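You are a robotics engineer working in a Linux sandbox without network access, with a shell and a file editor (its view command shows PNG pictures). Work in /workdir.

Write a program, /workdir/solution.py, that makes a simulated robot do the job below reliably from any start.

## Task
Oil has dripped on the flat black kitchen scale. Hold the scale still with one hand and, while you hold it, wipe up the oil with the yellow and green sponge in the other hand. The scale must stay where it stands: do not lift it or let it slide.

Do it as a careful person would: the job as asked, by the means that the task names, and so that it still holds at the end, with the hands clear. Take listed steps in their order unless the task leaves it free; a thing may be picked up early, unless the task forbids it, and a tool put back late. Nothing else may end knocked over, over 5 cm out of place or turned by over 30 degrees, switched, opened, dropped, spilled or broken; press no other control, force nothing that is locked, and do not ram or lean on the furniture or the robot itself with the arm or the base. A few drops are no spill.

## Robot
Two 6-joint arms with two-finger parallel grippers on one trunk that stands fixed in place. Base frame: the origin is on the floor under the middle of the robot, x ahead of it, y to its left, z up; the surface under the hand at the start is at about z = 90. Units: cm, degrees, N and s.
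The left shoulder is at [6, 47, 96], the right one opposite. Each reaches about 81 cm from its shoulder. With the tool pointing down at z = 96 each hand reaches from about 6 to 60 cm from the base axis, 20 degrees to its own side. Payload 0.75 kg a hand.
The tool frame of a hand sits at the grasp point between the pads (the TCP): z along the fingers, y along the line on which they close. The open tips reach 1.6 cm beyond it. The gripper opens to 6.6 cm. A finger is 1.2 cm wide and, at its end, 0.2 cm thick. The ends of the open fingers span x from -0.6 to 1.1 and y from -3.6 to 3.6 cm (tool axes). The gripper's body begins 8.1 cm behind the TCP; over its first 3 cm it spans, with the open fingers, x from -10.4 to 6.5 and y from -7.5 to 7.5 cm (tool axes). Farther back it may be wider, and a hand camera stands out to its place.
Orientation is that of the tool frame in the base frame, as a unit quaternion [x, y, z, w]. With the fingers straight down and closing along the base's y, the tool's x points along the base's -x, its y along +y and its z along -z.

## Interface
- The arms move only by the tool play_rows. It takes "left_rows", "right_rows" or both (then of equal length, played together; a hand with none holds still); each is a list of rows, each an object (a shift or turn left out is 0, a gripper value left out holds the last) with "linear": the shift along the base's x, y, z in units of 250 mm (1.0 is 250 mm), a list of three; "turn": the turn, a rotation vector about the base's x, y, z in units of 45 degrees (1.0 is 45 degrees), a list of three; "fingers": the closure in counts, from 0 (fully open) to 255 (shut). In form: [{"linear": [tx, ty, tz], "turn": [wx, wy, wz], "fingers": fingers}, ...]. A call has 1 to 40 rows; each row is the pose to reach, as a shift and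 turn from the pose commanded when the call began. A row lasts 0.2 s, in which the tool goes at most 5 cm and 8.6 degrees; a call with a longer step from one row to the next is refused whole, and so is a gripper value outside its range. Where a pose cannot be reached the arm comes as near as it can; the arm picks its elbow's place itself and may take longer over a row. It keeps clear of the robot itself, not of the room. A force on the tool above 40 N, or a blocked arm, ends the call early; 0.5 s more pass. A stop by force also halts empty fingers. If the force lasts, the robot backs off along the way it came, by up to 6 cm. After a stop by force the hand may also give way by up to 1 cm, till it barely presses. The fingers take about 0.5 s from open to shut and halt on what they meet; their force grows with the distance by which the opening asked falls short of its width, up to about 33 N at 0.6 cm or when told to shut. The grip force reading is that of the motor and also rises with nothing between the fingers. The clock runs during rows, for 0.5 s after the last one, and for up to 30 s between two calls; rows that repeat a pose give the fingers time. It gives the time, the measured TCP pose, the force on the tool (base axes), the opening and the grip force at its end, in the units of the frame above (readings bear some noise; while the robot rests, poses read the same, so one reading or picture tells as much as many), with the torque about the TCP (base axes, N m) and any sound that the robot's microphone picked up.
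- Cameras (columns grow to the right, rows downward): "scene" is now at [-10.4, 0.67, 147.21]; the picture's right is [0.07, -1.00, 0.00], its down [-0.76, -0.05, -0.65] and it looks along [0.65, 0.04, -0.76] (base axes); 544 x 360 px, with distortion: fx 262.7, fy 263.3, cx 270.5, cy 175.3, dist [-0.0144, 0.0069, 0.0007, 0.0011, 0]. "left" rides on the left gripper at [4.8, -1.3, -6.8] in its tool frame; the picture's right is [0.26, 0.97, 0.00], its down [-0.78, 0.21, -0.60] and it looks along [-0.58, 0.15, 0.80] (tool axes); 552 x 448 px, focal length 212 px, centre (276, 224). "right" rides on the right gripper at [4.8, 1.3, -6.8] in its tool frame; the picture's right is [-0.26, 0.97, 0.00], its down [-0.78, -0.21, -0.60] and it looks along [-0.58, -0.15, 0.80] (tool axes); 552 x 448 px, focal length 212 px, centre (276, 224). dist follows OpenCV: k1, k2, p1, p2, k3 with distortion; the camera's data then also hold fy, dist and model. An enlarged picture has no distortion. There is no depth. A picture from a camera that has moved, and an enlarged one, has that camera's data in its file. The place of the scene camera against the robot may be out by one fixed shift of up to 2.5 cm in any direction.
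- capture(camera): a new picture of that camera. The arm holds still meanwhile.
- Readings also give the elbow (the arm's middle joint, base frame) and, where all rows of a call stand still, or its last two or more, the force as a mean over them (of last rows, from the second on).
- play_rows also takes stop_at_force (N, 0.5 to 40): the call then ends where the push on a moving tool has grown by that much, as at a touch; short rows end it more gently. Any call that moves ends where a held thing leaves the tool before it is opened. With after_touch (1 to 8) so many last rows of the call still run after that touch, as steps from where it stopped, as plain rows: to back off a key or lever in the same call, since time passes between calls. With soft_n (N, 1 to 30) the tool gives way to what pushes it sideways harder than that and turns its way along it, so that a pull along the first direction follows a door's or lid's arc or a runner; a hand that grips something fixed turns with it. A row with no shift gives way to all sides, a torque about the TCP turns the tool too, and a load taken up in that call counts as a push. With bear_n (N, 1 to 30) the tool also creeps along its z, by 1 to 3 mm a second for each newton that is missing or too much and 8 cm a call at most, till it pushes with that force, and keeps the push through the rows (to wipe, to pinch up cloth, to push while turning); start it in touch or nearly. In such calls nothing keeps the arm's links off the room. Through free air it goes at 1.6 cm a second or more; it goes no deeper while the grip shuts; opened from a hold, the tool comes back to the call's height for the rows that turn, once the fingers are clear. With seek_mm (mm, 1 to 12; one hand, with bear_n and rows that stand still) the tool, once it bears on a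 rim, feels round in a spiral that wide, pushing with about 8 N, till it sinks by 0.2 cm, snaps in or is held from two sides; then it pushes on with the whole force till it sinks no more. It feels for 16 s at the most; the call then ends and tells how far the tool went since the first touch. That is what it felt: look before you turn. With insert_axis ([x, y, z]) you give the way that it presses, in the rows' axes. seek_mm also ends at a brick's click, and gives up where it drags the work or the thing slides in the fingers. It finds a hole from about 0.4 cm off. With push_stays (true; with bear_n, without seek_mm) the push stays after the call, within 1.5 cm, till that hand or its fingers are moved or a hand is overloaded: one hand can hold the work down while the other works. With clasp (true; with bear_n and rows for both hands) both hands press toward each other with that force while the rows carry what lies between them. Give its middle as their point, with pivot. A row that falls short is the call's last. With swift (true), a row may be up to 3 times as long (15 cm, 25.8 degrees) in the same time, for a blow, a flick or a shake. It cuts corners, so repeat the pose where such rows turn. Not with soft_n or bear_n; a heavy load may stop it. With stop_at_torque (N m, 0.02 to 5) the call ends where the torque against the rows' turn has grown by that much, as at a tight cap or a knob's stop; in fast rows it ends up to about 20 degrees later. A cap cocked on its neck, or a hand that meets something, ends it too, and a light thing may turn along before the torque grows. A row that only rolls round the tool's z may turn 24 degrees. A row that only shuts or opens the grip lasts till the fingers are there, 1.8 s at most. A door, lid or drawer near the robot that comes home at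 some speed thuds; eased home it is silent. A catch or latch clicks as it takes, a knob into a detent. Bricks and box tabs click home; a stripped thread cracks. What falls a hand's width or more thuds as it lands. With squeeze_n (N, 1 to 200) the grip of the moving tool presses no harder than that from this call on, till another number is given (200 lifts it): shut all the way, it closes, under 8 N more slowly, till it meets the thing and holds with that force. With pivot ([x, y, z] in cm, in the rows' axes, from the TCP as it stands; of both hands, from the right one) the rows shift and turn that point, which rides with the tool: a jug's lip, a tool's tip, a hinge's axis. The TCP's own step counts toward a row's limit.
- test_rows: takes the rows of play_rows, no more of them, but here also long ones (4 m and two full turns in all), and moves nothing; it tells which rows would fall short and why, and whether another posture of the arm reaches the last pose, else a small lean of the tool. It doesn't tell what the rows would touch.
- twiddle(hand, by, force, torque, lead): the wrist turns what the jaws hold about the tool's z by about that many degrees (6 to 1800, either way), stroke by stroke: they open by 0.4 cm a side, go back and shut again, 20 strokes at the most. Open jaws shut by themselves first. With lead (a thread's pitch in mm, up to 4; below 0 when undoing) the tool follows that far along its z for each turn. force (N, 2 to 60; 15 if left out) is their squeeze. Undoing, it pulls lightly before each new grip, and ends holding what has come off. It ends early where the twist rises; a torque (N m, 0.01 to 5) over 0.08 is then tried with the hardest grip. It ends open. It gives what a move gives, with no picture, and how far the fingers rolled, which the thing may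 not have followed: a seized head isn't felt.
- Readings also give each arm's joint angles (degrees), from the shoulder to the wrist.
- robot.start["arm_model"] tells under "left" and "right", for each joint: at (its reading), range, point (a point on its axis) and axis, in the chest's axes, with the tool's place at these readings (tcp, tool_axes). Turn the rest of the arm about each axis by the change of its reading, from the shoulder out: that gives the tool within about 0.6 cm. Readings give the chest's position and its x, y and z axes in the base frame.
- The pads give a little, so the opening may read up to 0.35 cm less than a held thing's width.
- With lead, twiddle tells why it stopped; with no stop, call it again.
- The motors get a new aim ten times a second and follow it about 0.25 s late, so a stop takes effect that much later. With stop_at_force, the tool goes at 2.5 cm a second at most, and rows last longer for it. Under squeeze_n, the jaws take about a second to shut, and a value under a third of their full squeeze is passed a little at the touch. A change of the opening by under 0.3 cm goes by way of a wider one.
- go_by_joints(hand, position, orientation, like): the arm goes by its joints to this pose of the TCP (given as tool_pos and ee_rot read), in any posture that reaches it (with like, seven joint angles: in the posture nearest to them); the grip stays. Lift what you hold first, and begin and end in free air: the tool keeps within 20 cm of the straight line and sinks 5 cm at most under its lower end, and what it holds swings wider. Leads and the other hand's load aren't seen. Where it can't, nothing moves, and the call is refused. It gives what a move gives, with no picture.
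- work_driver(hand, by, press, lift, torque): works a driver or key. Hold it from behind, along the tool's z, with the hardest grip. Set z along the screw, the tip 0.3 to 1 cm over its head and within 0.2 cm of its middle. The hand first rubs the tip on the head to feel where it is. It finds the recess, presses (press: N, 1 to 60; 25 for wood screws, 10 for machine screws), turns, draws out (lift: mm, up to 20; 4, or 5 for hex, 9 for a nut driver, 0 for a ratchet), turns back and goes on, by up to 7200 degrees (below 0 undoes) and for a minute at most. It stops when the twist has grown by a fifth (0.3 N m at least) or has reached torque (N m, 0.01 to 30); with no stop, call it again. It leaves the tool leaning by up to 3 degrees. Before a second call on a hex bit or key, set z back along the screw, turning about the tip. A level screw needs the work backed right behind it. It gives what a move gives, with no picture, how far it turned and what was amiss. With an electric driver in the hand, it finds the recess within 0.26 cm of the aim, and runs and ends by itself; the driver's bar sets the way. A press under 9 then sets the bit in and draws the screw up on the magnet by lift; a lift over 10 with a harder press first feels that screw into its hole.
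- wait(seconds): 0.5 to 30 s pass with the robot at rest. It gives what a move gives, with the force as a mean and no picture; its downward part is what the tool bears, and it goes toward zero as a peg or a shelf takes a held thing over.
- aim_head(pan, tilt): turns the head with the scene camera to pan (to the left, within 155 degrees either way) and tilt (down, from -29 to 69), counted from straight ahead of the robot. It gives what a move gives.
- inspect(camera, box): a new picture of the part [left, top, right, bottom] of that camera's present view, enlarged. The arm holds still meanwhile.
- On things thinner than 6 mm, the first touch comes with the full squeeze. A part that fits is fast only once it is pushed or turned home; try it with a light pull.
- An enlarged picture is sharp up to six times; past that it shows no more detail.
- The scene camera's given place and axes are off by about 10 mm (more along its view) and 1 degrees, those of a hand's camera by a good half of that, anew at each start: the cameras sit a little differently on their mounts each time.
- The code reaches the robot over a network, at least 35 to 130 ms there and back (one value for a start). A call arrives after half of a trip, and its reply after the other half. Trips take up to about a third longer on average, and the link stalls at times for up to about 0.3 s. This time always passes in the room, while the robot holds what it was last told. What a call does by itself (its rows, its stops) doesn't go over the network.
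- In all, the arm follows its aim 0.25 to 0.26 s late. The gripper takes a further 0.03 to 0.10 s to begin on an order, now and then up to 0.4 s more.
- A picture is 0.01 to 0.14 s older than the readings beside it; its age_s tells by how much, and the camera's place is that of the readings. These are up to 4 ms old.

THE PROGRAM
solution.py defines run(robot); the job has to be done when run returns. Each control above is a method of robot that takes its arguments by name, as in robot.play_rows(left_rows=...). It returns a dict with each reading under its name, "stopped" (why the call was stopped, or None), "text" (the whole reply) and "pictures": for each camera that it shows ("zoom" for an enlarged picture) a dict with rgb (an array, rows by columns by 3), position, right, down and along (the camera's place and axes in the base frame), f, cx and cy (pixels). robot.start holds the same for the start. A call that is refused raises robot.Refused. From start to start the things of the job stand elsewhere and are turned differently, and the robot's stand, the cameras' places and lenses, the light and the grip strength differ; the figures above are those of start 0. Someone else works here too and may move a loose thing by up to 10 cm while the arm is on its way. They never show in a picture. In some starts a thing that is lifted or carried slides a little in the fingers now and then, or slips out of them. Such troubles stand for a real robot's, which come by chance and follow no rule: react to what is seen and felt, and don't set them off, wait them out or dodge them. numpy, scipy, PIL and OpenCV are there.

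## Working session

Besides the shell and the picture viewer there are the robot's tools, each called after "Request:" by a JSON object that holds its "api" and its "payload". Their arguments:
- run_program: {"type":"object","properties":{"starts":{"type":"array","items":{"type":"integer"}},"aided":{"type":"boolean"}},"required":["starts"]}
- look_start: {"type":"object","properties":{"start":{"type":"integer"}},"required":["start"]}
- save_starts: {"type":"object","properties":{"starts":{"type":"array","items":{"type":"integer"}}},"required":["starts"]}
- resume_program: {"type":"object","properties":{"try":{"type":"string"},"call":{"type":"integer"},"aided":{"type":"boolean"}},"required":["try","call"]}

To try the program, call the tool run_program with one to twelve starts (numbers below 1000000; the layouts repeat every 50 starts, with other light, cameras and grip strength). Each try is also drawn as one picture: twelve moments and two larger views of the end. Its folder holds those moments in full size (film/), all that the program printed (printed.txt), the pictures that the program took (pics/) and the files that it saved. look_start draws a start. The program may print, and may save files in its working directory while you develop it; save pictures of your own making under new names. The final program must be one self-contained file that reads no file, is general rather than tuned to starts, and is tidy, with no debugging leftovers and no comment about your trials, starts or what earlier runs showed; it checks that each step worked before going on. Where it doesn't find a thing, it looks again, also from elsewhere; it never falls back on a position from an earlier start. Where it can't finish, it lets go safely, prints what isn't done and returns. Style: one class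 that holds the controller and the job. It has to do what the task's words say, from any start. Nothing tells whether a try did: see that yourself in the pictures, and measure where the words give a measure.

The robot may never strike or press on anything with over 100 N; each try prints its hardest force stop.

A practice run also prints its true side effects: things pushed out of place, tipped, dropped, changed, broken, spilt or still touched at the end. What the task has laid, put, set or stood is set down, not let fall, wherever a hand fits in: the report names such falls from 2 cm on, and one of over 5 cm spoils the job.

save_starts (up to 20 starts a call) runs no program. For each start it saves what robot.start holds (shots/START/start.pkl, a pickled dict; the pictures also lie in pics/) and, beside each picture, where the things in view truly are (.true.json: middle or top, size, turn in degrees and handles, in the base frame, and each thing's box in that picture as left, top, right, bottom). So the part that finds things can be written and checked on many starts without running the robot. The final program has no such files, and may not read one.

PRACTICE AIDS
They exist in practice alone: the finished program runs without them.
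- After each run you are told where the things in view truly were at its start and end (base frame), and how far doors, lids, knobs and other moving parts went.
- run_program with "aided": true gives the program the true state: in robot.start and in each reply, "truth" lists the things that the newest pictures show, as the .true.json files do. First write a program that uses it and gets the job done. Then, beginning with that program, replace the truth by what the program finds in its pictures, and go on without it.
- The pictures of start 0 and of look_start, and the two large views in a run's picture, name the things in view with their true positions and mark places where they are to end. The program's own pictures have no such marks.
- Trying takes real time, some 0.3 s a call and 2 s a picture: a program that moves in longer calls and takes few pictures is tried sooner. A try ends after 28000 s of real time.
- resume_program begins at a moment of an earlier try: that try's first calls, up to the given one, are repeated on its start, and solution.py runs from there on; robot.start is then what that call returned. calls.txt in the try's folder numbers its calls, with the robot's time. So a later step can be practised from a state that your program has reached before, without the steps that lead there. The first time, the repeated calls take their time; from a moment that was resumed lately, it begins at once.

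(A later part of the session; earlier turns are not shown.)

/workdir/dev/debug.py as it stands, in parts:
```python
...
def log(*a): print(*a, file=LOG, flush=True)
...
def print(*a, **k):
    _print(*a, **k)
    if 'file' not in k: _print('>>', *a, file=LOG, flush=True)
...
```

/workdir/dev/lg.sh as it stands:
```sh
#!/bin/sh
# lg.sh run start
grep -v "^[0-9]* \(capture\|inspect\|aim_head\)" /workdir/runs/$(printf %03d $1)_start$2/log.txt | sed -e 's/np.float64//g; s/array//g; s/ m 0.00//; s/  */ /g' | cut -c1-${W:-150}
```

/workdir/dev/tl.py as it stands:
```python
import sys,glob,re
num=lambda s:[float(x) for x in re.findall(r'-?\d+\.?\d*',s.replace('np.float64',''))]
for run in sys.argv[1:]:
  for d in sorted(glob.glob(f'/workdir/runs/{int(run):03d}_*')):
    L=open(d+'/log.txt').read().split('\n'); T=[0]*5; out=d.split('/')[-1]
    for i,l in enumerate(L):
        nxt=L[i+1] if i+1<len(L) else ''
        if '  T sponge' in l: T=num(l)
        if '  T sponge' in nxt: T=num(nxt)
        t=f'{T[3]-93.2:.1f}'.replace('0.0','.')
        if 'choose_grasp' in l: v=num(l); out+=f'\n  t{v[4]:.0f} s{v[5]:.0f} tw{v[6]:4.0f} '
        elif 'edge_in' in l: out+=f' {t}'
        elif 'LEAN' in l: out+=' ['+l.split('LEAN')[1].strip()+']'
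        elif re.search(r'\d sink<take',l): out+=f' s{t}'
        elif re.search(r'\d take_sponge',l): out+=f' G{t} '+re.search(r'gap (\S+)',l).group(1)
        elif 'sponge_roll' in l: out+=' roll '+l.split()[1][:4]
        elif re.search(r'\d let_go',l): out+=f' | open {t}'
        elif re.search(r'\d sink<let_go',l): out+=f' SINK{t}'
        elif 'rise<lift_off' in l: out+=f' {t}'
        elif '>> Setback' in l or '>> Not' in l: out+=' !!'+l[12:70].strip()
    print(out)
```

```bash
cd /workdir; python dev/sm.py 53; python dev/tl.py 53; W=200 dev/lg.sh 53 120 | head -130
```

```text
116: oil[18.5] oil[18.56]
   G t32 tw-87 y-58 nudged sc0.99 dz-0.1 dyaw-5 roll 6.74 gap 4.44 c95.1 y-65 oil[17.67] oil[] g4.02 oil[] g3.91 | rel c94.2 t97.9 ->91.6,93.2 y-61 sc0.98 dz-1.7 sc1.00 dz-1.6 sc1.00 dz-1.4
117: oil[19.79] oil[19.58]
   G t32 tw-8 y23 nudged sc0.99 dz-0.2 dyaw-3 roll 10.0 gap 3.51 c96.0 y17 oil[19.82] oil[] g3.36 oil[] g3.36 | rel c94.3 t98.0 ->91.6,93.2 y14 sc0.99 dz0.4 sc1.00 dz0.4 sc1.00 dz0.6
118: oil[19.28] oil[19.24]
   G t32 tw-45 y1 nudged sc0.97 dz0.0 dyaw-5 roll 3.21 gap 4.45 c96.0 y-5 oil[19.34] oil[] g4.45 oil[] g4.45 | rel c94.8 t98.4 ->91.6,93.2 y-3 sc1.00 dz0.1 sc1.00 dz0.1 sc1.00 dz0.3
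119: oil[19.88] oil[20.23]
   G t32 tw81 y-45 nudged sc0.99 dz-0.1 dyaw3 roll -1.2 gap 4.28 c95.2 y-36 oil[20.25] oil[] g4.15 oil[] g4.15 | rel c93.7 t97.2 ->91.6,93.2 y-39 sc0.98 dz-0.3 sc1.00 dz-0.3 sc1.00 dz-0.1
120: oil[19.67] oil[19.77] !!the left fingers did not come to rest on the scale. oil[19.8] oil[19.76] !!the left fingers did not come to rest on the scale. oil[19.78] oil[19.77] !!the left fingers did not come to rest on the scale. oil[19.84] oil[19.78]
   G t32 tw52 y88 nudged sc0.96 dz0.1 dyaw3 roll -1.5 gap 4.32 c95.4 y-86 oil[20.06] oil[] g4.32 oil[] g4.32 | rel c94.1 t97.8 ->91.6,93.2 y-86 sc0.98 dz-0.2 sc0.98 dz-0.2 sc1.00 dz0.0
121: oil[20.17] oil[20.12]
   G t32 tw45 y67 nudged sc0.97 dz0.0 dyaw2 roll -1.4 gap 3.97 c95.1 y72 oil[20.17] oil[] g3.97 oil[] g3.97 | rel c94.0 t97.4 ->91.6,93.2 y70 sc0.99 dz-0.2 sc1.00 dz-0.1 sc1.00 dz0.1
122: oil[21.3] oil[21.4]
   G t32 tw12 y76 nudged sc0.99 dz0.2 dyaw1 roll 3.33 gap 3.58 c95.3 y78 oil[21.03] oil[] g3.39 oil[] g3.39 | rel c93.7 t97.3 ->91.6,93.2 y76 sc1.00 dz-0.2 sc1.00 dz-0.1 sc1.00 dz0.0
123: oil[20.45] oil[20.41]
   G t47 tw-46 y-10 nudged sc0.98 dz-0.2 dyaw-3 roll 4.71 gap 3.81 c96.5 y-15 oil[20.11] oil[] g3.78 oil[] g3.78 | rel c94.4 t98.1 ->91.6,93.2 y-18 sc0.99 dz0.5 sc1.00 dz0.6 sc1.00 dz0.7
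137: oil[20.35] oil[20.45]
   G t32 tw16 y56 nudged sc0.97 dz-0.0 dyaw1 roll 1.53 gap 4.1 c95.7 y56 oil[20.79, 0.22] oil[0.26] g4.19 oil[0.25] g4.05 | rel c94.1 t97.8 ->91.6,93.2 y58 sc0.96 dz0.1 sc1.00 dz0.1 sc1.00 dz0.3
145: oil[18.76] oil[18.88]
   G t32 tw-90 y-56
   G t32 tw-91 y-57 nudged sc0.98 dz-0.1 dyaw-4 roll 13.4 gap 3.53 c95.0 y-66 oil[18.53, 0.26] oil[0.25] g3.47 oil[0.26] g3.47 | rel c94.0 t97.8 ->91.6,93.2 y-63 sc0.98 dz0.1 sc1.00 dz0.2 sc1.00 dz0.2
153: oil[19.24] oil[19.35]
   G t32 tw16 y67 nudged sc0.95 dz0.1 dyaw-1 roll 2.62 gap 4.42 c95.6 y66 oil[19.82] oil[] g4.42 oil[] g4.42 | rel c94.7 t98.2 ->91.6,93.2 y71 sc0.98 dz-0.2 sc0.99 dz-0.2 sc1.00 dz-0.0
163: oil[21.26] oil[21.41]
   G t40 tw8 y52 nudged sc0.99 dz0.2 dyaw4 roll 4.94 gap 3.67 c95.1 y58 oil[21.29] oil[] g3.67 oil[] g3.67 | rel c94.4 t98.1 ->91.6,93.2 y43 sc1.00 dz-0.2 sc0.98 dz-0.2 sc1.00 dz0.1
053_start116
  t32 s-1 tw -87  . . . . . . . [-1.1 h -1.3] s. s. G. 4.72 roll 6.74 | open . . .
053_start117
  t32 s-1 tw  -8  . . . . . . . [-1.1 h -1.3] s. s. G. 4.47 roll 10.0 | open . . . .
053_start118
  t32 s-1 tw -45  . . . . . . . [-0.8 h -1.2] s. s. G. 4.72 roll 3.21 | open . . . .
053_start119
  t32 s1 tw  81  . . . . . . . [-0.1 h -1.3] s. s. G. 4.55 roll -1.2 | open . . .
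053_start120 !!the left fingers did not come to rest on the scale. !!the left fingers did not come to rest on the scale. !!the left fingers did not come to rest on the scale.
  t32 s1 tw  52  . . . . . . . [0.4 h -1.4] s. s. G. 4.58 roll -1.5 | open . . .
053_start121
  t32 s1 tw  45  . . . . . . . [0.2 h -1.3] s. s0.2 G. 4.52 roll -1.4 | open . . . .
053_start122
  t32 s1 tw  12  . . . . . . . [0.3 h -1.3] s. s. G. 4.37 roll 3.33 | open . . . .
053_start123
  t47 s-1 tw -46  . . . . . . . [-0.1 h -1.2] s. s. G. 4.79 roll 4.71 | open . . . .
053_start137
  t32 s1 tw  16  . . . . . . . [0.1 h -1.4] s. s. G. 4.54 roll 1.53 | open . . . .
053_start145
  t32 s-1 tw -90 
  t32 s-1 tw -91  . . . . . . . [-0.4 h -1.3] s. s. G. 4.54 roll 13.4 | open . . . . .
053_start153
  t32 s1 tw  16  . . . . . . . [0.2 h -1.2] s. s. G. 4.68 roll 2.62 | open . . . .
053_start163
  t40 s1 tw   8  . . s. . . . . . [0.3 h -1.3] s. s. G. 4.36 roll 4.94 | open . . .
1 2.8 move<park<prepare l [ 28.37 32.8 110.41] st 43.5 F [10.0, -7.5, 5.7] gap 6.59 0.1 - 
 T sponge [34.0, -26.9, 91.6] top 93.2 yaw 88
 calibrate (([-0.07, 0.1 , -0.01]), (1.0))
3 5.4 move<park<prepare r [ 28.38 -39.92 110.13] st 41.5 F [10.2, 5.1, 5.7] gap 6.59 0.1 - 
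 calibrate (([-0.92, -0.1 , -0.22]), (1.0))
 fit_scale [44.66 6.35 91.29 71.13] tip [ 0. -0.] sc 0.98 seen 1.00
 find_scale 0.7990526702028573
 fit_scale [44.78 6.33 91.42 71.05] tip [-0. -0.] sc 0.81 seen 1.00
 find_oil [(19.67, ([0.03, 2.15]), ([5.5, 4.8]))]
 fit_scale [44.64 6.35 91.3 71.12] tip [-0. -0.] sc 0.98 seen 1.00
 find_scale 0.7995107561678596
 fit_scale [44.78 6.33 91.42 71.06] tip [-0. -0.] sc 0.81 seen 1.00
 find_oil [(19.77, ([0.03, 2.15]), ([5.5, 4.9]))]
 choose_tilt 32
 choose_hold (([6.4 , 9.05, 0. ]), (-59.445204733782056))
11 12.0 move<hold_scale l [ 37.33 16.59 106.49] st 40.7 F [1.4, 1.0, 6.4] gap 6.59 0.0 - 
 fit_scale [44.17 5.17 92.31 73.93] tip [0.08 1.6 ] sc 0.91 seen 1.00
 find_scale 0.744571003669147
13 13.5 move<hold_scale l [36.86 14.71 99.57] st 37.5 F [1.3, -0.2, 5.8] gap 6.59 0.0 - 
 fit_scale [44.51 5.29 93.43 74.8 ] tip [ 0. -2.57] sc 0.81 seen 1.00
15 15.2 hold_scale l [36.76 14.68 99.41] st 37.4 F [1.3, -0.7, 6.0] gap 0.0 25.6 - 
16 16.6 move<hold_scale l [36.87 14.68 95.87] st 35.8 F [0.9, -1.3, 6.6] gap 0.0 25.3 - 
17 19.9 press<hold_scale l [37.1 14.54 93.44] st 34.5 F [0.6, 2.7, 13.8] gap 0.0 25.4 H 
18 21.9 move<rise<park l [36.91 14.87 99.28] st 37.9 F [0.8, -1.1, -9.4] gap 0.0 26.1 - 
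19 23.0 move<rise<park l [ 37.33 14.48 101.88] st 38.6 F [2.3, -0.1, -7.7] gap 0.0 25.1 - 
20 26.4 move<park<hold_scale l [ 28.12 32.79 111. ] st 44.1 F [2.4, -1.6, -7.3] gap 6.59 0.0 - 
>> Setback: the left fingers did not come to rest on the scale.
 fit_scale [44.6 6.37 91.31 71.2 ] tip [-0. -0.] sc 0.99 seen 1.00
 find_scale 0.7990967655517291
 fit_scale [44.77 6.35 91.42 71.09] tip [-0. -0.] sc 0.81 seen 1.00
 find_oil [(19.8, ([0.03, 2.14]), ([5.5, 4.8]))]
 fit_scale [44.62 6.38 91.3 71.2 ] tip [-0. -0.] sc 0.99 seen 1.00
 find_scale 0.7990108440797187
 fit_scale [44.77 6.35 91.42 71.09] tip [-0. -0.] sc 0.81 seen 1.00
 find_oil [(19.76, ([0.03, 2.14]), ([5.5, 4.8]))]
 choose_tilt 32
 choose_hold (([6.4 , 9.05, 0. ]), (-59.44786717655365))
27 32.7 move<hold_scale l [ 37.42 16.42 106.89] st 41.2 F [0.7, 2.1, 5.8] gap 6.59 0.0 - 
 fit_scale [44.22 5.19 92.29 73.87] tip [0.21 1.49] sc 0.94 seen 1.00
 find_scale 0.7496116543330694
29 34.2 move<hold_scale l [36.9 14.75 99.7 ] st 37.5 F [0.8, 1.0, 6.5] gap 6.59 0.1 - 
 fit_scale [44.5 5.33 93.45 74.81] tip [ 0. -2.68] sc 0.82 seen 1.00
31 35.9 hold_scale l [36.84 14.71 99.49] st 37.3 F [1.7, -1.1, 7.0] gap 0.0 25.6 - 
32 37.4 move<hold_scale l [36.89 14.69 96.01] st 35.7 F [1.0, -1.4, 6.8] gap 0.0 25.5 - 
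33 40.8 press<hold_scale l [37.11 14.51 93.44] st 34.5 F [1.1, 1.9, 13.7] gap 0.0 25.4 H 
34 42.8 move<rise<park l [36.89 14.84 99.25] st 37.8 F [1.2, -1.3, -9.2] gap 0.0 25.7 - 
35 44.1 move<rise<park l [ 37.23 14.44 101.98] st 38.6 F [2.0, -3.1, -6.9] gap 0.0 26.2 - 
36 47.5 move<park<hold_scale l [ 28.26 32.76 110.96] st 44.1 F [2.2, 0.3, -8.7] gap 6.59 0.1 - 
>> Setback: the left fingers did not come to rest on the scale.
 fit_scale [44.61 6.39 91.3 71.21] tip [-0. -0.] sc 0.99 seen 1.00
 find_scale 0.79619140625
 fit_scale [44.76 6.37 91.42 71.11] tip [-0. -0.] sc 0.81 seen 1.00
 find_oil [(19.78, ([0.02, 2.13]), ([5.4, 4.8]))]
 fit_scale [44.63 6.39 91.29 71.21] tip [-0. -0.] sc 0.99 seen 1.00
 find_scale 0.7962831664895955
 fit_scale [44.76 6.37 91.42 71.11] tip [-0. -0.] sc 0.81 seen 1.00
 find_oil [(19.77, ([0.02, 2.13]), ([5.4, 4.8]))]
 choose_tilt 32
 choose_hold (([6.4 , 9.05, 0. ]), (-59.4439136477724))
43 53.8 move<hold_scale l [ 37.46 16.35 106.99] st 41.3 F [0.5, 0.9, 7.4] gap 6.59 0.0 - 
44 54.7 move<hold_scale l [ 37.62 16.21 105.98] st 40.7 F [0.9, -0.9, 6.9] gap 6.59 0.0 - 
 fit_scale [44.16 5.21 92.33 73.94] tip [-0.07 1.53] sc 0.90 seen 1.00
 find_scale 0.7563900358095824
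46 56.2 move<hold_scale l [36.97 14.8 99.6 ] st 37.4 F [1.1, 0.7, 7.1] gap 6.59 0.1 - 
 fit_scale [44.51 5.33 93.4 74.86] tip [ 0.07 -2.68] sc 0.82 seen 1.00
48 57.9 hold_scale l [36.91 14.76 99.34] st 37.3 F [-1.4, 1.2, 4.2] gap 0.0 25.4 - 
49 59.3 move<hold_scale l [36.79 14.79 96.05] st 35.6 F [0.7, -1.1, 7.2] gap 0.0 25.6 - 
50 62.6 press<hold_scale l [37.03 14.63 93.42] st 34.4 F [0.3, 1.5, 13.6] gap 0.0 25.7 H 
51 64.6 move<rise<park l [36.82 14.87 99.22] st 37.8 F [1.6, -1.2, -9.2] gap 0.0 25.3 - 
52 65.8 move<rise<park l [ 37.13 14.7 101.95] st 38.4 F [1.5, -1.2, -9.4] gap 0.0 25.8 - 
53 69.1 move<park<hold_scale l [ 28.29 32.71 111.03] st 44.3 F [4.2, -1.4, -4.1] gap 6.59 0.0 - 
>> Setback: the left fingers did not come to rest on the scale.
 fit_scale [44.58 6.4 91.32 71.17] tip [-0. -0.] sc 0.98 seen 1.00
 find_scale 0.7947435681178128
 fit_scale [44.72 6.38 91.45 71.12] tip [-0. -0.] sc 0.81 seen 1.00
 find_oil [(19.84, ([0.03, 2.1 ]), ([5.6, 4.8]))]
 fit_scale [44.6 6.4 91.31 71.17] tip [-0. -0.] sc 0.98 seen 1.00
 find_scale 0.7945638861182821
 fit_scale [44.72 6.38 91.45 71.13] tip [-0. -0.] sc 0.81 seen 1.00
 find_oil [(19.78, ([0.02, 2.1 ]), ([5.6, 4.8]))]
 choose_tilt 32
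 choose_hold (([6.4 , 9.05, 0. ]), (-59.46869831680468))
60 75.6 move<hold_scale l [ 37.32 16.56 106.83] st 41.1 F [-1.5, 3.2, 1.8] gap 6.59 0.0 - 
 fit_scale [44.14 5.2 92.34 73.96] tip [0.02 1.6 ] sc 0.91 seen 1.00
 find_scale 0.7461401246808229
62 77.1 move<hold_scale l [36.86 14.81 99.67] st 37.3 F [0.4, -0.9, 7.8] gap 6.59 0.0 - 
 fit_scale [44.57 5.32 93.32 74.65] tip [ 0.18 -2.6 ] sc 0.82 seen 1.00
64 78.8 hold_scale l [36.64 14.71 99.45] st 37.2 F [-1.7, 0.6, 5.7] gap 0.0 25.7 - 
65 80.4 move<hold_scale l [37.06 14.62 96.04] st 35.8 F [1.0, -1.5, 6.5] gap 0.0 25.8 - 
66 83.8 press<hold_scale l [37.27 14.48 93.44] st 34.6 F [1.0, 1.1, 13.9] gap 0.0 25.7 H 
 choose_tilt 32
 fit_sponge [ 34.33 -26.47 93.19 87.84] tip [ 0. -0.] sc 1.00 seen 1.00
 choose_grasp (([ 34.33, -26.47, 93.2 , 87.84]), 32, 1, 52)
69 89.0 move<move_beside<hover_over_sponge r [ 31.99 -31.37 104.38] st 31.9 F [-1.6, 1.5, 4.4] gap 6.59 0.0 H 
 fit_sponge [ 33.63 -26.99 94.41 87.06] tip [-0.05 -0.39] sc 0.99 seen 1.00
71 90.7 move<move_beside<take_sponge r [ 30.54 -29.61 100.71] st 28.7 F [7.0, 0.2, 5.2] gap 6.59 0.1 H 
 fit_sponge [ 33.8 -27.11 93.98 87. ] tip [-1.15 -1.13] sc 0.99 seen 1.00
73 92.1 move<move_beside<take_sponge r [ 30.59 -28.29 98.4 ] st 27.1 F [0.9, -1.8, 7.9] gap 6.59 0.0 H 
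 fit_sponge [ 33.84 -27.14 93.85 86.76] tip [-1.27 -1.24] sc 0.99 seen 1.00
75 94.4 move<move_beside<edge_in r [ 31.52 -28.1 96.75] st 26.8 F [-0.2, 0.6, 6.1] gap 6.59 0.1 H 
76 96.2 move<move_beside<edge_in r [ 32.14 -28.38 95.58] st 26.8 F [-9.4, -2.2, 0.2] gap 6.59 0.1 H 
77 98.1 move<move_beside<edge_in r [ 33.8 -28.33 95.47] st 28.3 F [-11.1, -1.3, -3.1] gap 6.59 0.1 H 
 T sponge [34.1, -26.9, 91.6] top 93.2 yaw 89
78 99.5 move<move_beside<edge_in r [ 34.5 -28.44 95.23] st 30.0 F [-8.9, -0.9, 0.0] gap 6.59 0.0 H 
 T sponge [34.6, -26.9, 91.6] top 93.2 yaw -89
 fit_sponge [ 34.62 -27.05 93.93 90.04] tip [-1.21 -1.2 ] sc 0.96 seen 1.00
80 100.8 move<move_beside<edge_in r [ 34.72 -28.32 95.2 ] st 31.1 F [-12.0, -0.3, -2.2] gap 6.59 0.0 H 
 T sponge [34.7, -26.9, 91.6] top 93.2 yaw -88
81 102.4 move<move_beside<edge_in r [ 35.54 -28.13 94.88] st 33.7 F [-12.4, -1.1, -2.6] gap 6.59 0.0 H 
 T sponge [35.2, -26.7, 91.6] top 93.2 yaw -88
82 103.7 move<move_beside<edge_in r [ 36.04 -28.3 94.28] st 34.7 F [-12.2, -0.8, -1.9] gap 6.59 0.2 H 
 T sponge [35.6, -26.7, 91.6] top 93.2 yaw -85
 fit_sponge [ 35.8 -26.9 93.99 93.51] tip [-1.15 -0.79] sc 0.96 seen 1.00
 LEAN 0.4 h -1.4
84 105.2 sink<take_sponge r [ 36.35 -28.2 93.85] st 34.7 F [2.3, 0.5, 7.5] gap 6.59 0.1 H 
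 T sponge [35.9, -26.6, 91.6] top 93.2 yaw -84
85 106.5 sink<take_sponge r [ 36.33 -28.25 93.3 ] st 34.5 F [2.2, 1.1, 6.8] gap 6.59 0.1 H 
86 109.3 take_sponge r [ 36.34 -28.26 93.2 ] st 34.4 F [-5.6, -0.3, 3.2] gap 4.58 5.5 H 
 T sponge [35.9, -26.6, 91.6] top 93.2 yaw -85
87 110.7 move<rise<take_sponge r [ 36.19 -28.3 96.03] st 36.1 F [-0.7, 0.5, -9.3] gap 4.32 5.6 H 
 T sponge [35.8, -26.7, 94.1] top 96.0 yaw -87
88 111.6 move<rise<take_sponge r [ 36.34 -28.3 97.33] st 36.3 F [0.1, 0.6, -9.3] gap 4.32 5.0 H 
 T sponge [36.0, -26.7, 95.4] top 97.2 yaw -86
 sponge_roll -1.5893710126374572
90 113.8 move<stand_by r [ 37.59 -15. 98.03] st 39.4 F [-9.1, -10.1, -2.3] gap 4.32 5.3 H 
 T sponge [38.4, -13.3, 96.4] top 98.3 yaw 60
 fit_scale [44.8 6.35 91.41 71.11] tip [-0. -0.] sc 0.75 seen 1.00
 find_oil [(20.06, ([-0. , 2.15]), ([5.5, 5. ]))]
92 117.0 move<wipe_round r [44.7 5.1 97.17] st 57.4 F [-16.5, -23.0, -5.9] gap 4.32 5.2 H 
 T sponge [45.4, 6.9, 95.5] top 97.4 yaw 59
```

```bash
cd /workdir; ls runs/053_start120/pics | head -40; cat dev/show.py; grep -h -A3 "move<hold_scale" runs/05[3]_*/log.txt runs/04[6-7]_*/log.txt | grep -c fit_scale
```

```text
000_left.json
000_left.png
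000_right.json
000_right.png
000_scene.json
000_scene.png
002_left.json
002_left.png
005_right.json
005_right.png
007_scene.json
007_scene.png
008_zoom.json
008_zoom.png
010_scene.json
010_scene.png
011_zoom.json
011_zoom.png
013_left.json
013_left.png
016_left.json
016_left.png
026_scene.json
026_scene.png
027_zoom.json
027_zoom.png
029_scene.json
029_scene.png
030_zoom.json
030_zoom.png
032_left.json
032_left.png
035_left.json
035_left.png
045_scene.json
045_scene.png
046_zoom.json
046_zoom.png
048_scene.json
048_scene.png
# usage: show.py ncols run:cam:i,j,k ...   (i-th picture of that camera, 0 = first taken by anyone)
import sys, glob
from PIL import Image, ImageDraw
n=int(sys.argv[1]); ims=[]
for a in sys.argv[2:]:
    run,cam,idx=a.split(':'); r,s=run.split('_'); fs=sorted(glob.glob(f'runs/{int(r):03d}_start{s}/pics/*_{cam}.png'))
    for f in (fs if idx=='*' else [fs[int(i)] for i in idx.split(',')]):
        im=Image.open(f).convert('RGB'); ImageDraw.Draw(im).text((4,4),run+' '+f.split('/')[-1],fill=(255,0,255)); ims.append(im)
w=max(i.width for i in ims); h=max(i.height for i in ims)
M=Image.new('RGB',(w*n,h*((len(ims)+n-1)//n)))
for k,i in enumerate(ims): M.paste(i,(w*(k%n),h*(k//n)))
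if M.width>1700: M=M.resize((1700,M.height*1700//M.width),Image.LANCZOS)
M.save('dev/t.png')
68
```

```bash
cd /workdir; cat > dev/hz.py <<'E'
import sys,glob,re
num=lambda s:[float(x) for x in re.findall(r'-?\d+\.?\d*',s.replace('np.float64',''))]
for run in sys.argv[1:]:
  for d in sorted(glob.glob(f'/workdir/runs/{int(run):03d}_*')):
    try: L=open(d+'/log.txt').read().split('\n')
    except: continue
    fits=[];on=False
    for l in L:
        if 'choose_hold' in l: fits=[];on=True; spot=num(l)
        elif on and 'fit_scale' in l: fits.append(num(l))
        elif on and 'press<hold_scale' in l:
            z=num(re.search(r' [lr] \[(.*?)\]',l).group(1))[2]; on=False
            if len(fits)>=2:
                a,b=fits[-2:]
                print(d.split('/')[-1],f'spot {spot[0]:5.1f} {spot[1]:5.1f} far z{a[2]:.2f} tip {a[4]:5.1f} {a[5]:5.1f} sc{a[6]:.2f} | near z{b[2]:.2f} tip {b[4]:5.1f} {b[5]:5.1f} sc{b[6]:.2f} dxy {b[0]-a[0]:5.2f} {b[1]-a[1]:5.2f} dyaw {b[3]-a[3]:4.1f} | z {z:.2f} z-far {z-a[2]:.2f} z-near {z-b[2]:.2f}')
E
python dev/hz.py 36 46 47 53 44 45 43 42 41 40 | sort -k27 -n -t' ' | awk '{print}' | sort -u | head -120
```

```text
044_start40 spot  -6.6  -8.7 far z90.90 tip  -2.5  -0.9 sc0.97 | near z91.20 tip  -2.4  -1.2 sc0.70 dxy  0.21  0.10 dyaw  0.1 | z 93.06 z-far 2.16 z-near 1.86
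044_start45 spot   6.6   8.7 far z92.63 tip   3.7  -2.6 sc0.86 | near z92.41 tip   3.0  -2.9 sc0.98 dxy  0.24 -0.08 dyaw -0.5 | z 93.37 z-far 0.74 z-near 0.96
044_start49 spot  -6.5   8.9 far z91.39 tip  -3.4  -0.1 sc0.87 | near z91.43 tip  -2.9  -0.3 sc1.00 dxy -0.53  0.01 dyaw -0.6 | z 92.76 z-far 1.37 z-near 1.33
045_start0 spot  -6.6  -8.7 far z91.40 tip  -2.1   0.3 sc0.95 | near z91.53 tip  -1.9  -0.2 sc1.00 dxy -0.06 -0.14 dyaw -0.5 | z 92.91 z-far 1.51 z-near 1.38
045_start13 spot  -6.4   9.1 far z91.98 tip  -3.1   2.4 sc0.91 | near z91.82 tip  -2.1   2.4 sc0.99 dxy -0.43  0.14 dyaw -0.6 | z 93.17 z-far 1.19 z-near 1.35
045_start140 spot  -6.6  -6.8 far z90.86 tip  -2.6  -0.8 sc0.97 | near z91.12 tip  -2.6  -0.9 sc0.83 dxy  0.21  0.10 dyaw  0.2 | z 93.07 z-far 2.21 z-near 1.95
045_start140 spot  -6.6  -6.8 far z90.87 tip  -2.6  -0.7 sc0.97 | near z91.07 tip  -2.6  -0.8 sc0.91 dxy  0.23  0.13 dyaw  0.1 | z 93.06 z-far 2.19 z-near 1.99
045_start140 spot  -6.6  -6.8 far z90.87 tip  -2.6  -0.7 sc0.99 | near z91.10 tip  -2.6  -0.9 sc0.80 dxy  0.22  0.06 dyaw  0.1 | z 93.08 z-far 2.21 z-near 1.98
045_start140 spot  -6.6  -6.8 far z90.88 tip  -2.5  -0.7 sc0.98 | near z91.07 tip  -2.6  -0.8 sc0.84 dxy  0.15  0.04 dyaw  0.3 | z 93.10 z-far 2.22 z-near 2.03
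045_start140 spot  -6.6  -6.8 far z90.88 tip  -2.5  -0.8 sc0.99 | near z91.13 tip  -2.5  -0.9 sc0.83 dxy  0.15  0.03 dyaw  0.2 | z 93.05 z-far 2.17 z-near 1.92
045_start140 spot  -6.6  -6.8 far z90.89 tip  -2.5  -0.7 sc1.00 | near z91.18 tip  -2.5  -0.9 sc0.87 dxy  0.16  0.04 dyaw  0.1 | z 93.08 z-far 2.19 z-near 1.90
045_start140 spot  -6.6  -6.8 far z90.91 tip  -2.6  -0.7 sc0.98 | near z91.14 tip  -2.5  -0.9 sc0.89 dxy  0.09 -0.02 dyaw  0.2 | z 93.07 z-far 2.16 z-near 1.93
045_start140 spot  -6.6  -6.8 far z90.92 tip  -2.5  -0.8 sc0.99 | near z91.14 tip  -2.6  -0.9 sc0.87 dxy  0.17  0.03 dyaw  0.2 | z 93.04 z-far 2.12 z-near 1.90
045_start23 spot   6.5   8.9 far z91.68 tip  -2.2  -1.1 sc0.93 | near z92.08 tip  -1.4  -3.6 sc0.97 dxy  0.28 -0.07 dyaw -0.0 | z 92.93 z-far 1.25 z-near 0.85
045_start24 spot  -6.5  -8.9 far z91.27 tip  -0.5  -1.8 sc0.89 | near z91.60 tip  -0.9  -2.2 sc0.94 dxy  0.00 -0.06 dyaw -0.1 | z 92.93 z-far 1.66 z-near 1.33
045_start32 spot   6.4   9.1 far z92.40 tip   2.5  -1.6 sc1.00 | near z92.35 tip   1.3  -1.3 sc1.00 dxy -0.01 -0.14 dyaw  0.7 | z 93.54 z-far 1.14 z-near 1.19
045_start44 spot  -6.6  -8.7 far z91.00 tip  -3.0   3.2 sc1.00 | near z91.17 tip  -2.7   3.0 sc1.00 dxy -0.10 -0.19 dyaw -0.8 | z 92.80 z-far 1.80 z-near 1.63
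045_start47 spot  -6.2  -9.1 far z91.56 tip  -0.8   1.6 sc1.00 | near z91.60 tip  -0.8   0.9 sc0.97 dxy -0.17 -0.11 dyaw -0.3 | z 93.02 z-far 1.46 z-near 1.42
045_start90 spot  -6.6  -6.8 far z90.94 tip  -2.4  -0.6 sc0.98 | near z91.23 tip  -2.5  -1.0 sc0.72 dxy  0.22 -0.01 dyaw  0.3 | z 93.09 z-far 2.15 z-near 1.86
045_start90 spot  -6.6  -6.8 far z90.94 tip  -2.5  -0.8 sc1.00 | near z91.21 tip  -2.6  -0.9 sc0.71 dxy  0.27  0.07 dyaw  0.2 | z 93.03 z-far 2.09 z-near 1.82
045_start90 spot  -6.6  -6.8 far z90.96 tip  -2.5  -0.7 sc0.99 | near z91.16 tip  -2.6  -1.0 sc0.74 dxy  0.26 -0.04 dyaw  0.2 | z 93.10 z-far 2.14 z-near 1.94
045_start90 spot  -6.6  -6.8 far z90.98 tip  -2.5  -0.8 sc0.99 | near z91.19 tip  -2.5  -1.0 sc0.71 dxy  0.25  0.04 dyaw  0.2 | z 93.07 z-far 2.09 z-near 1.88
045_start90 spot  -6.6  -6.8 far z90.99 tip  -2.5  -0.8 sc0.98 | near z91.22 tip  -2.5  -1.0 sc0.71 dxy  0.24 -0.01 dyaw  0.2 | z 93.05 z-far 2.06 z-near 1.83
045_start90 spot  -6.6  -6.8 far z90.99 tip  -2.5  -0.8 sc0.99 | near z91.19 tip  -2.6  -0.9 sc0.73 dxy  0.25  0.02 dyaw  0.2 | z 93.05 z-far 2.06 z-near 1.86
045_start90 spot  -6.6  -6.8 far z91.00 tip  -2.5  -0.8 sc0.99 | near z91.20 tip  -2.5  -1.0 sc0.71 dxy  0.21  0.00 dyaw  0.3 | z 93.05 z-far 2.05 z-near 1.85
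045_start90 spot  -6.6  -6.8 far z91.01 tip  -2.4  -0.8 sc1.00 | near z91.21 tip  -2.6  -1.1 sc0.71 dxy  0.14 -0.05 dyaw  0.3 | z 93.07 z-far 2.06 z-near 1.86
045_start95 spot   6.6   8.7 far z92.20 tip   3.0  -0.2 sc1.00 | near z92.04 tip   2.1   0.1 sc1.00 dxy -0.04 -0.07 dyaw  0.9 | z 93.46 z-far 1.26 z-near 1.42
046_start13 spot  -6.4   9.1 far z91.96 tip  -3.1   2.3 sc0.89 | near z91.78 tip  -2.0   2.4 sc1.00 dxy -0.46  0.15 dyaw -0.6 | z 93.14 z-far 1.18 z-near 1.36
046_start140 spot  -6.6  -6.8 far z90.89 tip  -2.5  -0.6 sc1.00 | near z90.97 tip  -2.5  -0.9 sc0.85 dxy  0.21  0.07 dyaw  0.3 | z 93.05 z-far 2.16 z-near 2.08
046_start32 spot   6.4   9.1 far z92.36 tip   2.6  -1.5 sc1.00 | near z92.16 tip   2.0  -1.2 sc1.00 dxy -0.02 -0.09 dyaw  0.6 | z 93.53 z-far 1.17 z-near 1.37
046_start44 spot  -6.6  -8.7 far z91.01 tip  -3.0   3.2 sc1.00 | near z91.18 tip  -2.8   3.0 sc0.99 dxy -0.10 -0.22 dyaw -0.8 | z 92.82 z-far 1.81 z-near 1.64
046_start47 spot  -6.2  -9.1 far z91.56 tip  -0.9   1.5 sc1.00 | near z91.55 tip  -0.5   0.2 sc0.93 dxy -0.06 -0.05 dyaw -0.4 | z 93.03 z-far 1.47 z-near 1.48
046_start90 spot  -6.6  -6.8 far z91.01 tip  -2.5  -0.8 sc0.99 | near z91.18 tip  -2.5  -1.0 sc0.71 dxy  0.25 -0.01 dyaw  0.3 | z 93.08 z-far 2.07 z-near 1.90
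047_start101 spot  -6.6  -8.7 far z91.82 tip  -0.2  -1.9 sc1.00 | near z91.85 tip   0.6  -2.0 sc0.99 dxy  0.24  0.44 dyaw  0.5 | z 93.26 z-far 1.44 z-near 1.41
047_start102 spot  -6.6   8.7 far z92.52 tip   2.0  -5.7 sc1.00 | near z92.48 tip   1.9  -5.4 sc1.00 dxy  0.26 -0.05 dyaw  0.8 | z 93.90 z-far 1.38 z-near 1.42
047_start103 spot  -6.6  -8.7 far z91.19 tip  -0.5  -2.8 sc0.91 | near z91.48 tip  -1.2  -3.0 sc0.97 dxy  0.05  0.03 dyaw -0.0 | z 92.89 z-far 1.70 z-near 1.41
047_start103 spot  -6.6  -8.7 far z91.23 tip  -0.6  -2.8 sc0.90 | near z91.42 tip  -1.1  -3.0 sc0.99 dxy  0.06  0.06 dyaw  0.0 | z 92.88 z-far 1.65 z-near 1.46
047_start105 spot  -6.2  -9.1 far z91.76 tip   5.2  -3.1 sc0.98 | near z92.13 tip   5.4  -3.3 sc1.00 dxy  0.68  0.45 dyaw  1.2 | z 93.62 z-far 1.86 z-near 1.49
047_start106 spot  -6.5   8.9 far z91.83 tip  -1.1  -2.5 sc0.88 | near z91.94 tip  -0.8  -2.6 sc0.95 dxy -0.23 -0.05 dyaw  0.4 | z 93.19 z-far 1.36 z-near 1.25
047_start108 spot  -6.2  -9.1 far z90.71 tip  -4.2   0.1 sc0.94 | near z90.94 tip  -3.6  -0.6 sc0.97 dxy -0.21 -0.21 dyaw -0.9 | z 92.45 z-far 1.74 z-near 1.51
047_start109 spot  -6.6  -8.7 far z92.10 tip   4.6  -2.5 sc0.90 | near z92.34 tip   3.6  -2.8 sc1.00 dxy  0.42  0.36 dyaw  0.7 | z 93.57 z-far 1.47 z-near 1.23
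047_start110 spot  -6.4  -9.1 far z91.44 tip  -3.2   2.1 sc1.00 | near z91.50 tip  -3.1   1.8 sc1.00 dxy -0.28 -0.34 dyaw -0.9 | z 92.83 z-far 1.39 z-near 1.33
047_start111 spot  -6.5   8.9 far z92.26 tip  -0.5  -0.5 sc0.95 | near z92.35 tip  -1.0  -0.3 sc1.00 dxy -0.34  0.05 dyaw  0.5 | z 93.23 z-far 0.97 z-near 0.88
047_start112 spot   6.4   9.1 far z91.76 tip  -5.8   1.4 sc0.98 | near z91.58 tip  -4.7   1.4 sc0.93 dxy -0.30  0.21 dyaw -0.6 | z 92.74 z-far 0.98 z-near 1.16
047_start114 spot  -6.5  -8.9 far z91.75 tip  -4.3   1.7 sc0.99 | near z91.61 tip  -3.6   1.7 sc0.97 dxy -0.16  0.06 dyaw -0.5 | z 92.93 z-far 1.18 z-near 1.32
047_start115 spot  -6.4  -9.1 far z91.79 tip   0.1  -1.0 sc1.00 | near z91.89 tip   0.0  -1.1 sc1.00 dxy  0.13  0.10 dyaw  0.3 | z 93.14 z-far 1.35 z-near 1.25
053_start116 spot  -6.2  -9.1 far z91.40 tip  -0.4   0.1 sc1.00 | near z91.41 tip  -0.3  -0.1 sc0.99 dxy -0.11 -0.01 dyaw -0.5 | z 92.93 z-far 1.53 z-near 1.52
053_start117 spot   6.5   8.9 far z92.01 tip  -2.4   1.5 sc0.91 | near z92.50 tip  -1.7  -1.4 sc0.96 dxy  0.37 -0.09 dyaw -0.0 | z 93.17 z-far 1.16 z-near 0.67
053_start118 spot  -6.5   8.9 far z91.96 tip   1.0  -0.1 sc0.99 | near z92.07 tip   1.3   0.1 sc1.00 dxy  0.06  0.81 dyaw -0.1 | z 93.44 z-far 1.48 z-near 1.37
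053_start119 spot   6.6   8.7 far z91.47 tip  -1.8   0.9 sc0.99 | near z91.52 tip  -1.8   0.9 sc1.00 dxy -0.22 -0.11 dyaw -0.4 | z 92.99 z-far 1.52 z-near 1.47
053_start120 spot   6.4   9.1 far z92.29 tip   0.2   1.5 sc0.94 | near z93.45 tip   0.0  -2.7 sc0.82 dxy  0.28  0.14 dyaw  0.9 | z 93.44 z-far 1.15 z-near -0.01
053_start120 spot   6.4   9.1 far z92.31 tip   0.1   1.6 sc0.91 | near z93.43 tip   0.0  -2.6 sc0.81 dxy  0.34  0.12 dyaw  0.9 | z 93.44 z-far 1.13 z-near 0.01
053_start120 spot   6.4   9.1 far z92.33 tip  -0.1   1.5 sc0.90 | near z93.40 tip   0.1  -2.7 sc0.82 dxy  0.35  0.12 dyaw  0.9 | z 93.42 z-far 1.09 z-near 0.02
053_start120 spot   6.4   9.1 far z92.34 tip   0.0   1.6 sc0.91 | near z93.32 tip   0.2  -2.6 sc0.82 dxy  0.43  0.12 dyaw  0.7 | z 93.44 z-far 1.10 z-near 0.12
053_start121 spot  -6.5  -8.9 far z91.69 tip  -0.5  -3.0 sc1.00 | near z91.76 tip  -0.5  -2.9 sc0.99 dxy  0.33  0.28 dyaw  0.8 | z 93.08 z-far 1.39 z-near 1.32
053_start122 spot  -6.4  -9.1 far z91.91 tip  -1.2   3.1 sc1.00 | near z91.97 tip  -1.2   2.5 sc1.00 dxy -0.22 -0.15 dyaw -0.7 | z 93.39 z-far 1.48 z-near 1.42
053_start123 spot   6.5   8.9 far z91.68 tip  -2.1  -0.8 sc0.92 | near z91.96 tip  -0.5  -3.7 sc0.94 dxy  0.29  0.17 dyaw -0.0 | z 92.92 z-far 1.24 z-near 0.96
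053_start137 spot   6.5   8.9 far z91.66 tip  -0.3   4.5 sc0.86 | near z91.79 tip  -1.5   5.0 sc0.86 dxy -0.14  0.03 dyaw  0.1 | z 93.17 z-far 1.51 z-near 1.38
053_start145 spot   6.6   8.7 far z92.10 tip   2.7  -1.4 sc0.96 | near z91.98 tip   2.2  -1.2 sc0.99 dxy -0.09  0.06 dyaw  0.5 | z 93.46 z-far 1.36 z-near 1.48
053_start153 spot  -6.6  -8.7 far z91.14 tip  -0.2  -2.4 sc0.90 | near z91.43 tip  -0.8  -2.7 sc0.97 dxy  0.08 -0.05 dyaw  0.0 | z 92.92 z-far 1.78 z-near 1.49
053_start163 spot  -6.5   8.9 far z91.93 tip  -2.6   2.5 sc0.85 | near z91.81 tip  -2.4   2.4 sc0.90 dxy -0.03 -0.04 dyaw -0.2 | z 93.16 z-far 1.23 z-near 1.35
```

```bash
cd /workdir; python dev/show.py 3 53_120:left:2,3 53_117:left:3 53_123:left:3 46_90:left:2,3
```

```text
(no output)
```

View /workdir/dev/t.png

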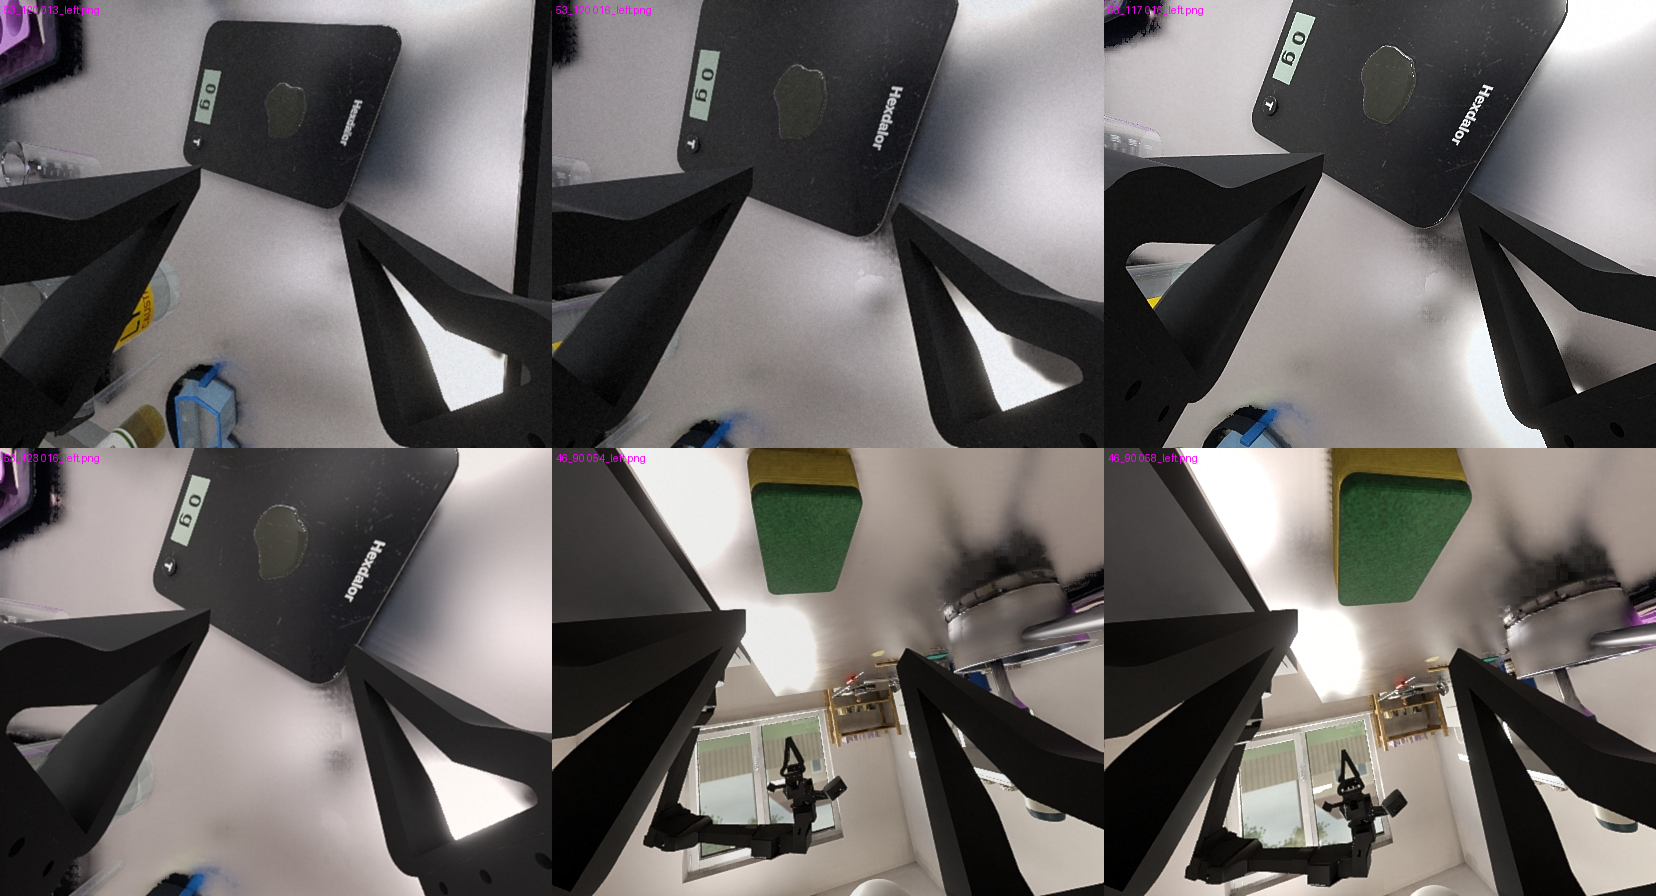

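```bash
cd /workdir; head -c 1500 runs/053_start120/calls.txt; echo; cat runs/053_start120/pics/016_left.json; ls runs/053_start120; ls dev; for s in 0 1 2; do cat shots/$s/pics/000_left.json | head -c 600; echo; done
```

```text
1 2.8 s play_rows
2 2.8 s capture
3 5.4 s play_rows
4 5.4 s capture
5 6.8 s aim_head
6 6.8 s capture
7 7.0 s inspect
8 8.2 s aim_head
9 8.3 s capture
10 8.5 s inspect
11 12.0 s play_rows
12 12.1 s capture
13 13.5 s play_rows
14 13.6 s capture
15 15.2 s play_rows
16 16.6 s play_rows
17 19.9 s play_rows
18 21.9 s play_rows
19 23.0 s play_rows
20 26.4 s play_rows
21 27.4 s aim_head
22 27.5 s capture
23 27.6 s inspect
24 28.8 s aim_head
25 28.9 s capture
26 29.1 s inspect
27 32.7 s play_rows
28 32.8 s capture
29 34.2 s play_rows
30 34.2 s capture
31 35.9 s play_rows
32 37.4 s play_rows
33 40.8 s play_rows
34 42.8 s play_rows
35 44.1 s play_rows
36 47.5 s play_rows
37 48.6 s aim_head
38 48.6 s capture
39 48.8 s inspect
40 50.0 s aim_head
41 50.0 s capture
42 50.2 s inspect
43 53.8 s play_rows
44 54.7 s play_rows
45 54.8 s capture
46 56.2 s play_rows
47 56.3 s capture
48 57.9 s play_rows
49 59.3 s play_rows
50 62.6 s play_rows
51 64.6 s play_rows
52 65.8 s play_rows
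53 69.1 s play_rows
54 70.2 s aim_head
55 70.2 s capture
56 70.5 s inspect
57 71.7 s aim_head
58 71.8 s capture
59 72.0 s inspect
60 75.6 s play_rows
61 75.7 s capture
62 77.1 s play_rows
63 77.2 s capture
64 78.8 s play_rows
65 80.4 s play_rows
66 83.8 s play_rows
67 84.8 s aim_head
68 84.9 s capture
69 89.0 s play_rows
70 89.0 s capture
71 90.7 s play_rows
72 90.7 s capture
73 92.1 s play_rows
74 92.2 s capture
75 94.4 s play_rows
76 96.2 s play_rows
77 98.1 s play_rows
78 99.5 s play_rows
79 99.6 s capture
80 100.8 s
{"position": [33.87, 14.32, 107.46], "right": [-0.9299, -0.0415, -0.3655], "down": [-0.0583, 0.9977, 0.035], "along": [0.3633, 0.0538, -0.9302], "f": 212.3, "cx": 276.0, "cy": 224.0, "age_s": 0.022}calls.txt
film
film.png
log.txt
pics
printed.txt
solution.py
all.py
base.py
clean.py
clear.py
collect.py
core.py
core1.py
core_v21.py
core_v36.py
core_v45.py
cyc.py
cycle_shim.py
debug.py
ev1.py
ev2.py
ev3.py
evdeep.py
evdrop.py
evdrop2.py
evdrop3.py
evfar.py
evfilm.py
evfilm2.py
evgap.py
evhold.py
evmis.py
evpan.py
evplan.py
evroll.py
evstand.py
evstand2.py
evw.py
evwipe.py
ex.sh
exp_free.py
exp_free2.py
final_v1.py
gr.sh
hz.py
inject_drop.py
inject_more.py
inject_move.py
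job.py
job0.py
job1.py
job_v21.py
job_v36.py
job_v45.py
lg.sh
ls.py
m0.png
m1.png
m2.png
mk.sh
mont.py
plan.py
plan1.py
plan2.py
plan3.py
plan4.py
plan_v21.py
plan_v36.py
plan_v45.py
show.py
showf.py
sm.py
t.png
t2.png
test_grip.py
test_hook.py
test_push.py
tile.py
tips.pkl
tips.py
tips2.py
tl.py
wz.py
{"position": [21.49, 11.26, 119.94], "right": [-0.2556, 0.9667, 0.009], "down": [0.7784, 0.2002, 0.5949], "along": [0.5734, 0.1591, -0.8038], "f": 212.3, "cx": 276.0, "cy": 224.0, "age_s": 0.037}
{"position": [29.68, 22.47, 115.27], "right": [-0.2536, 0.9673, 0.0093], "down": [0.7803, 0.1989, 0.593], "along": [0.5717, 0.1577, -0.8052], "f": 212.3, "cx": 276.0, "cy": 224.0, "age_s": 0.024}
{"position": [23.24, 6.34, 115.19], "right": [-0.2539, 0.9672, 0.0125], "down": [0.7786, 0.1968, 0.5959], "along": [0.5738, 0.161, -0.803], "f": 212.3, "cx": 276.0, "cy": 224.0, "age_s": 0.034}
```

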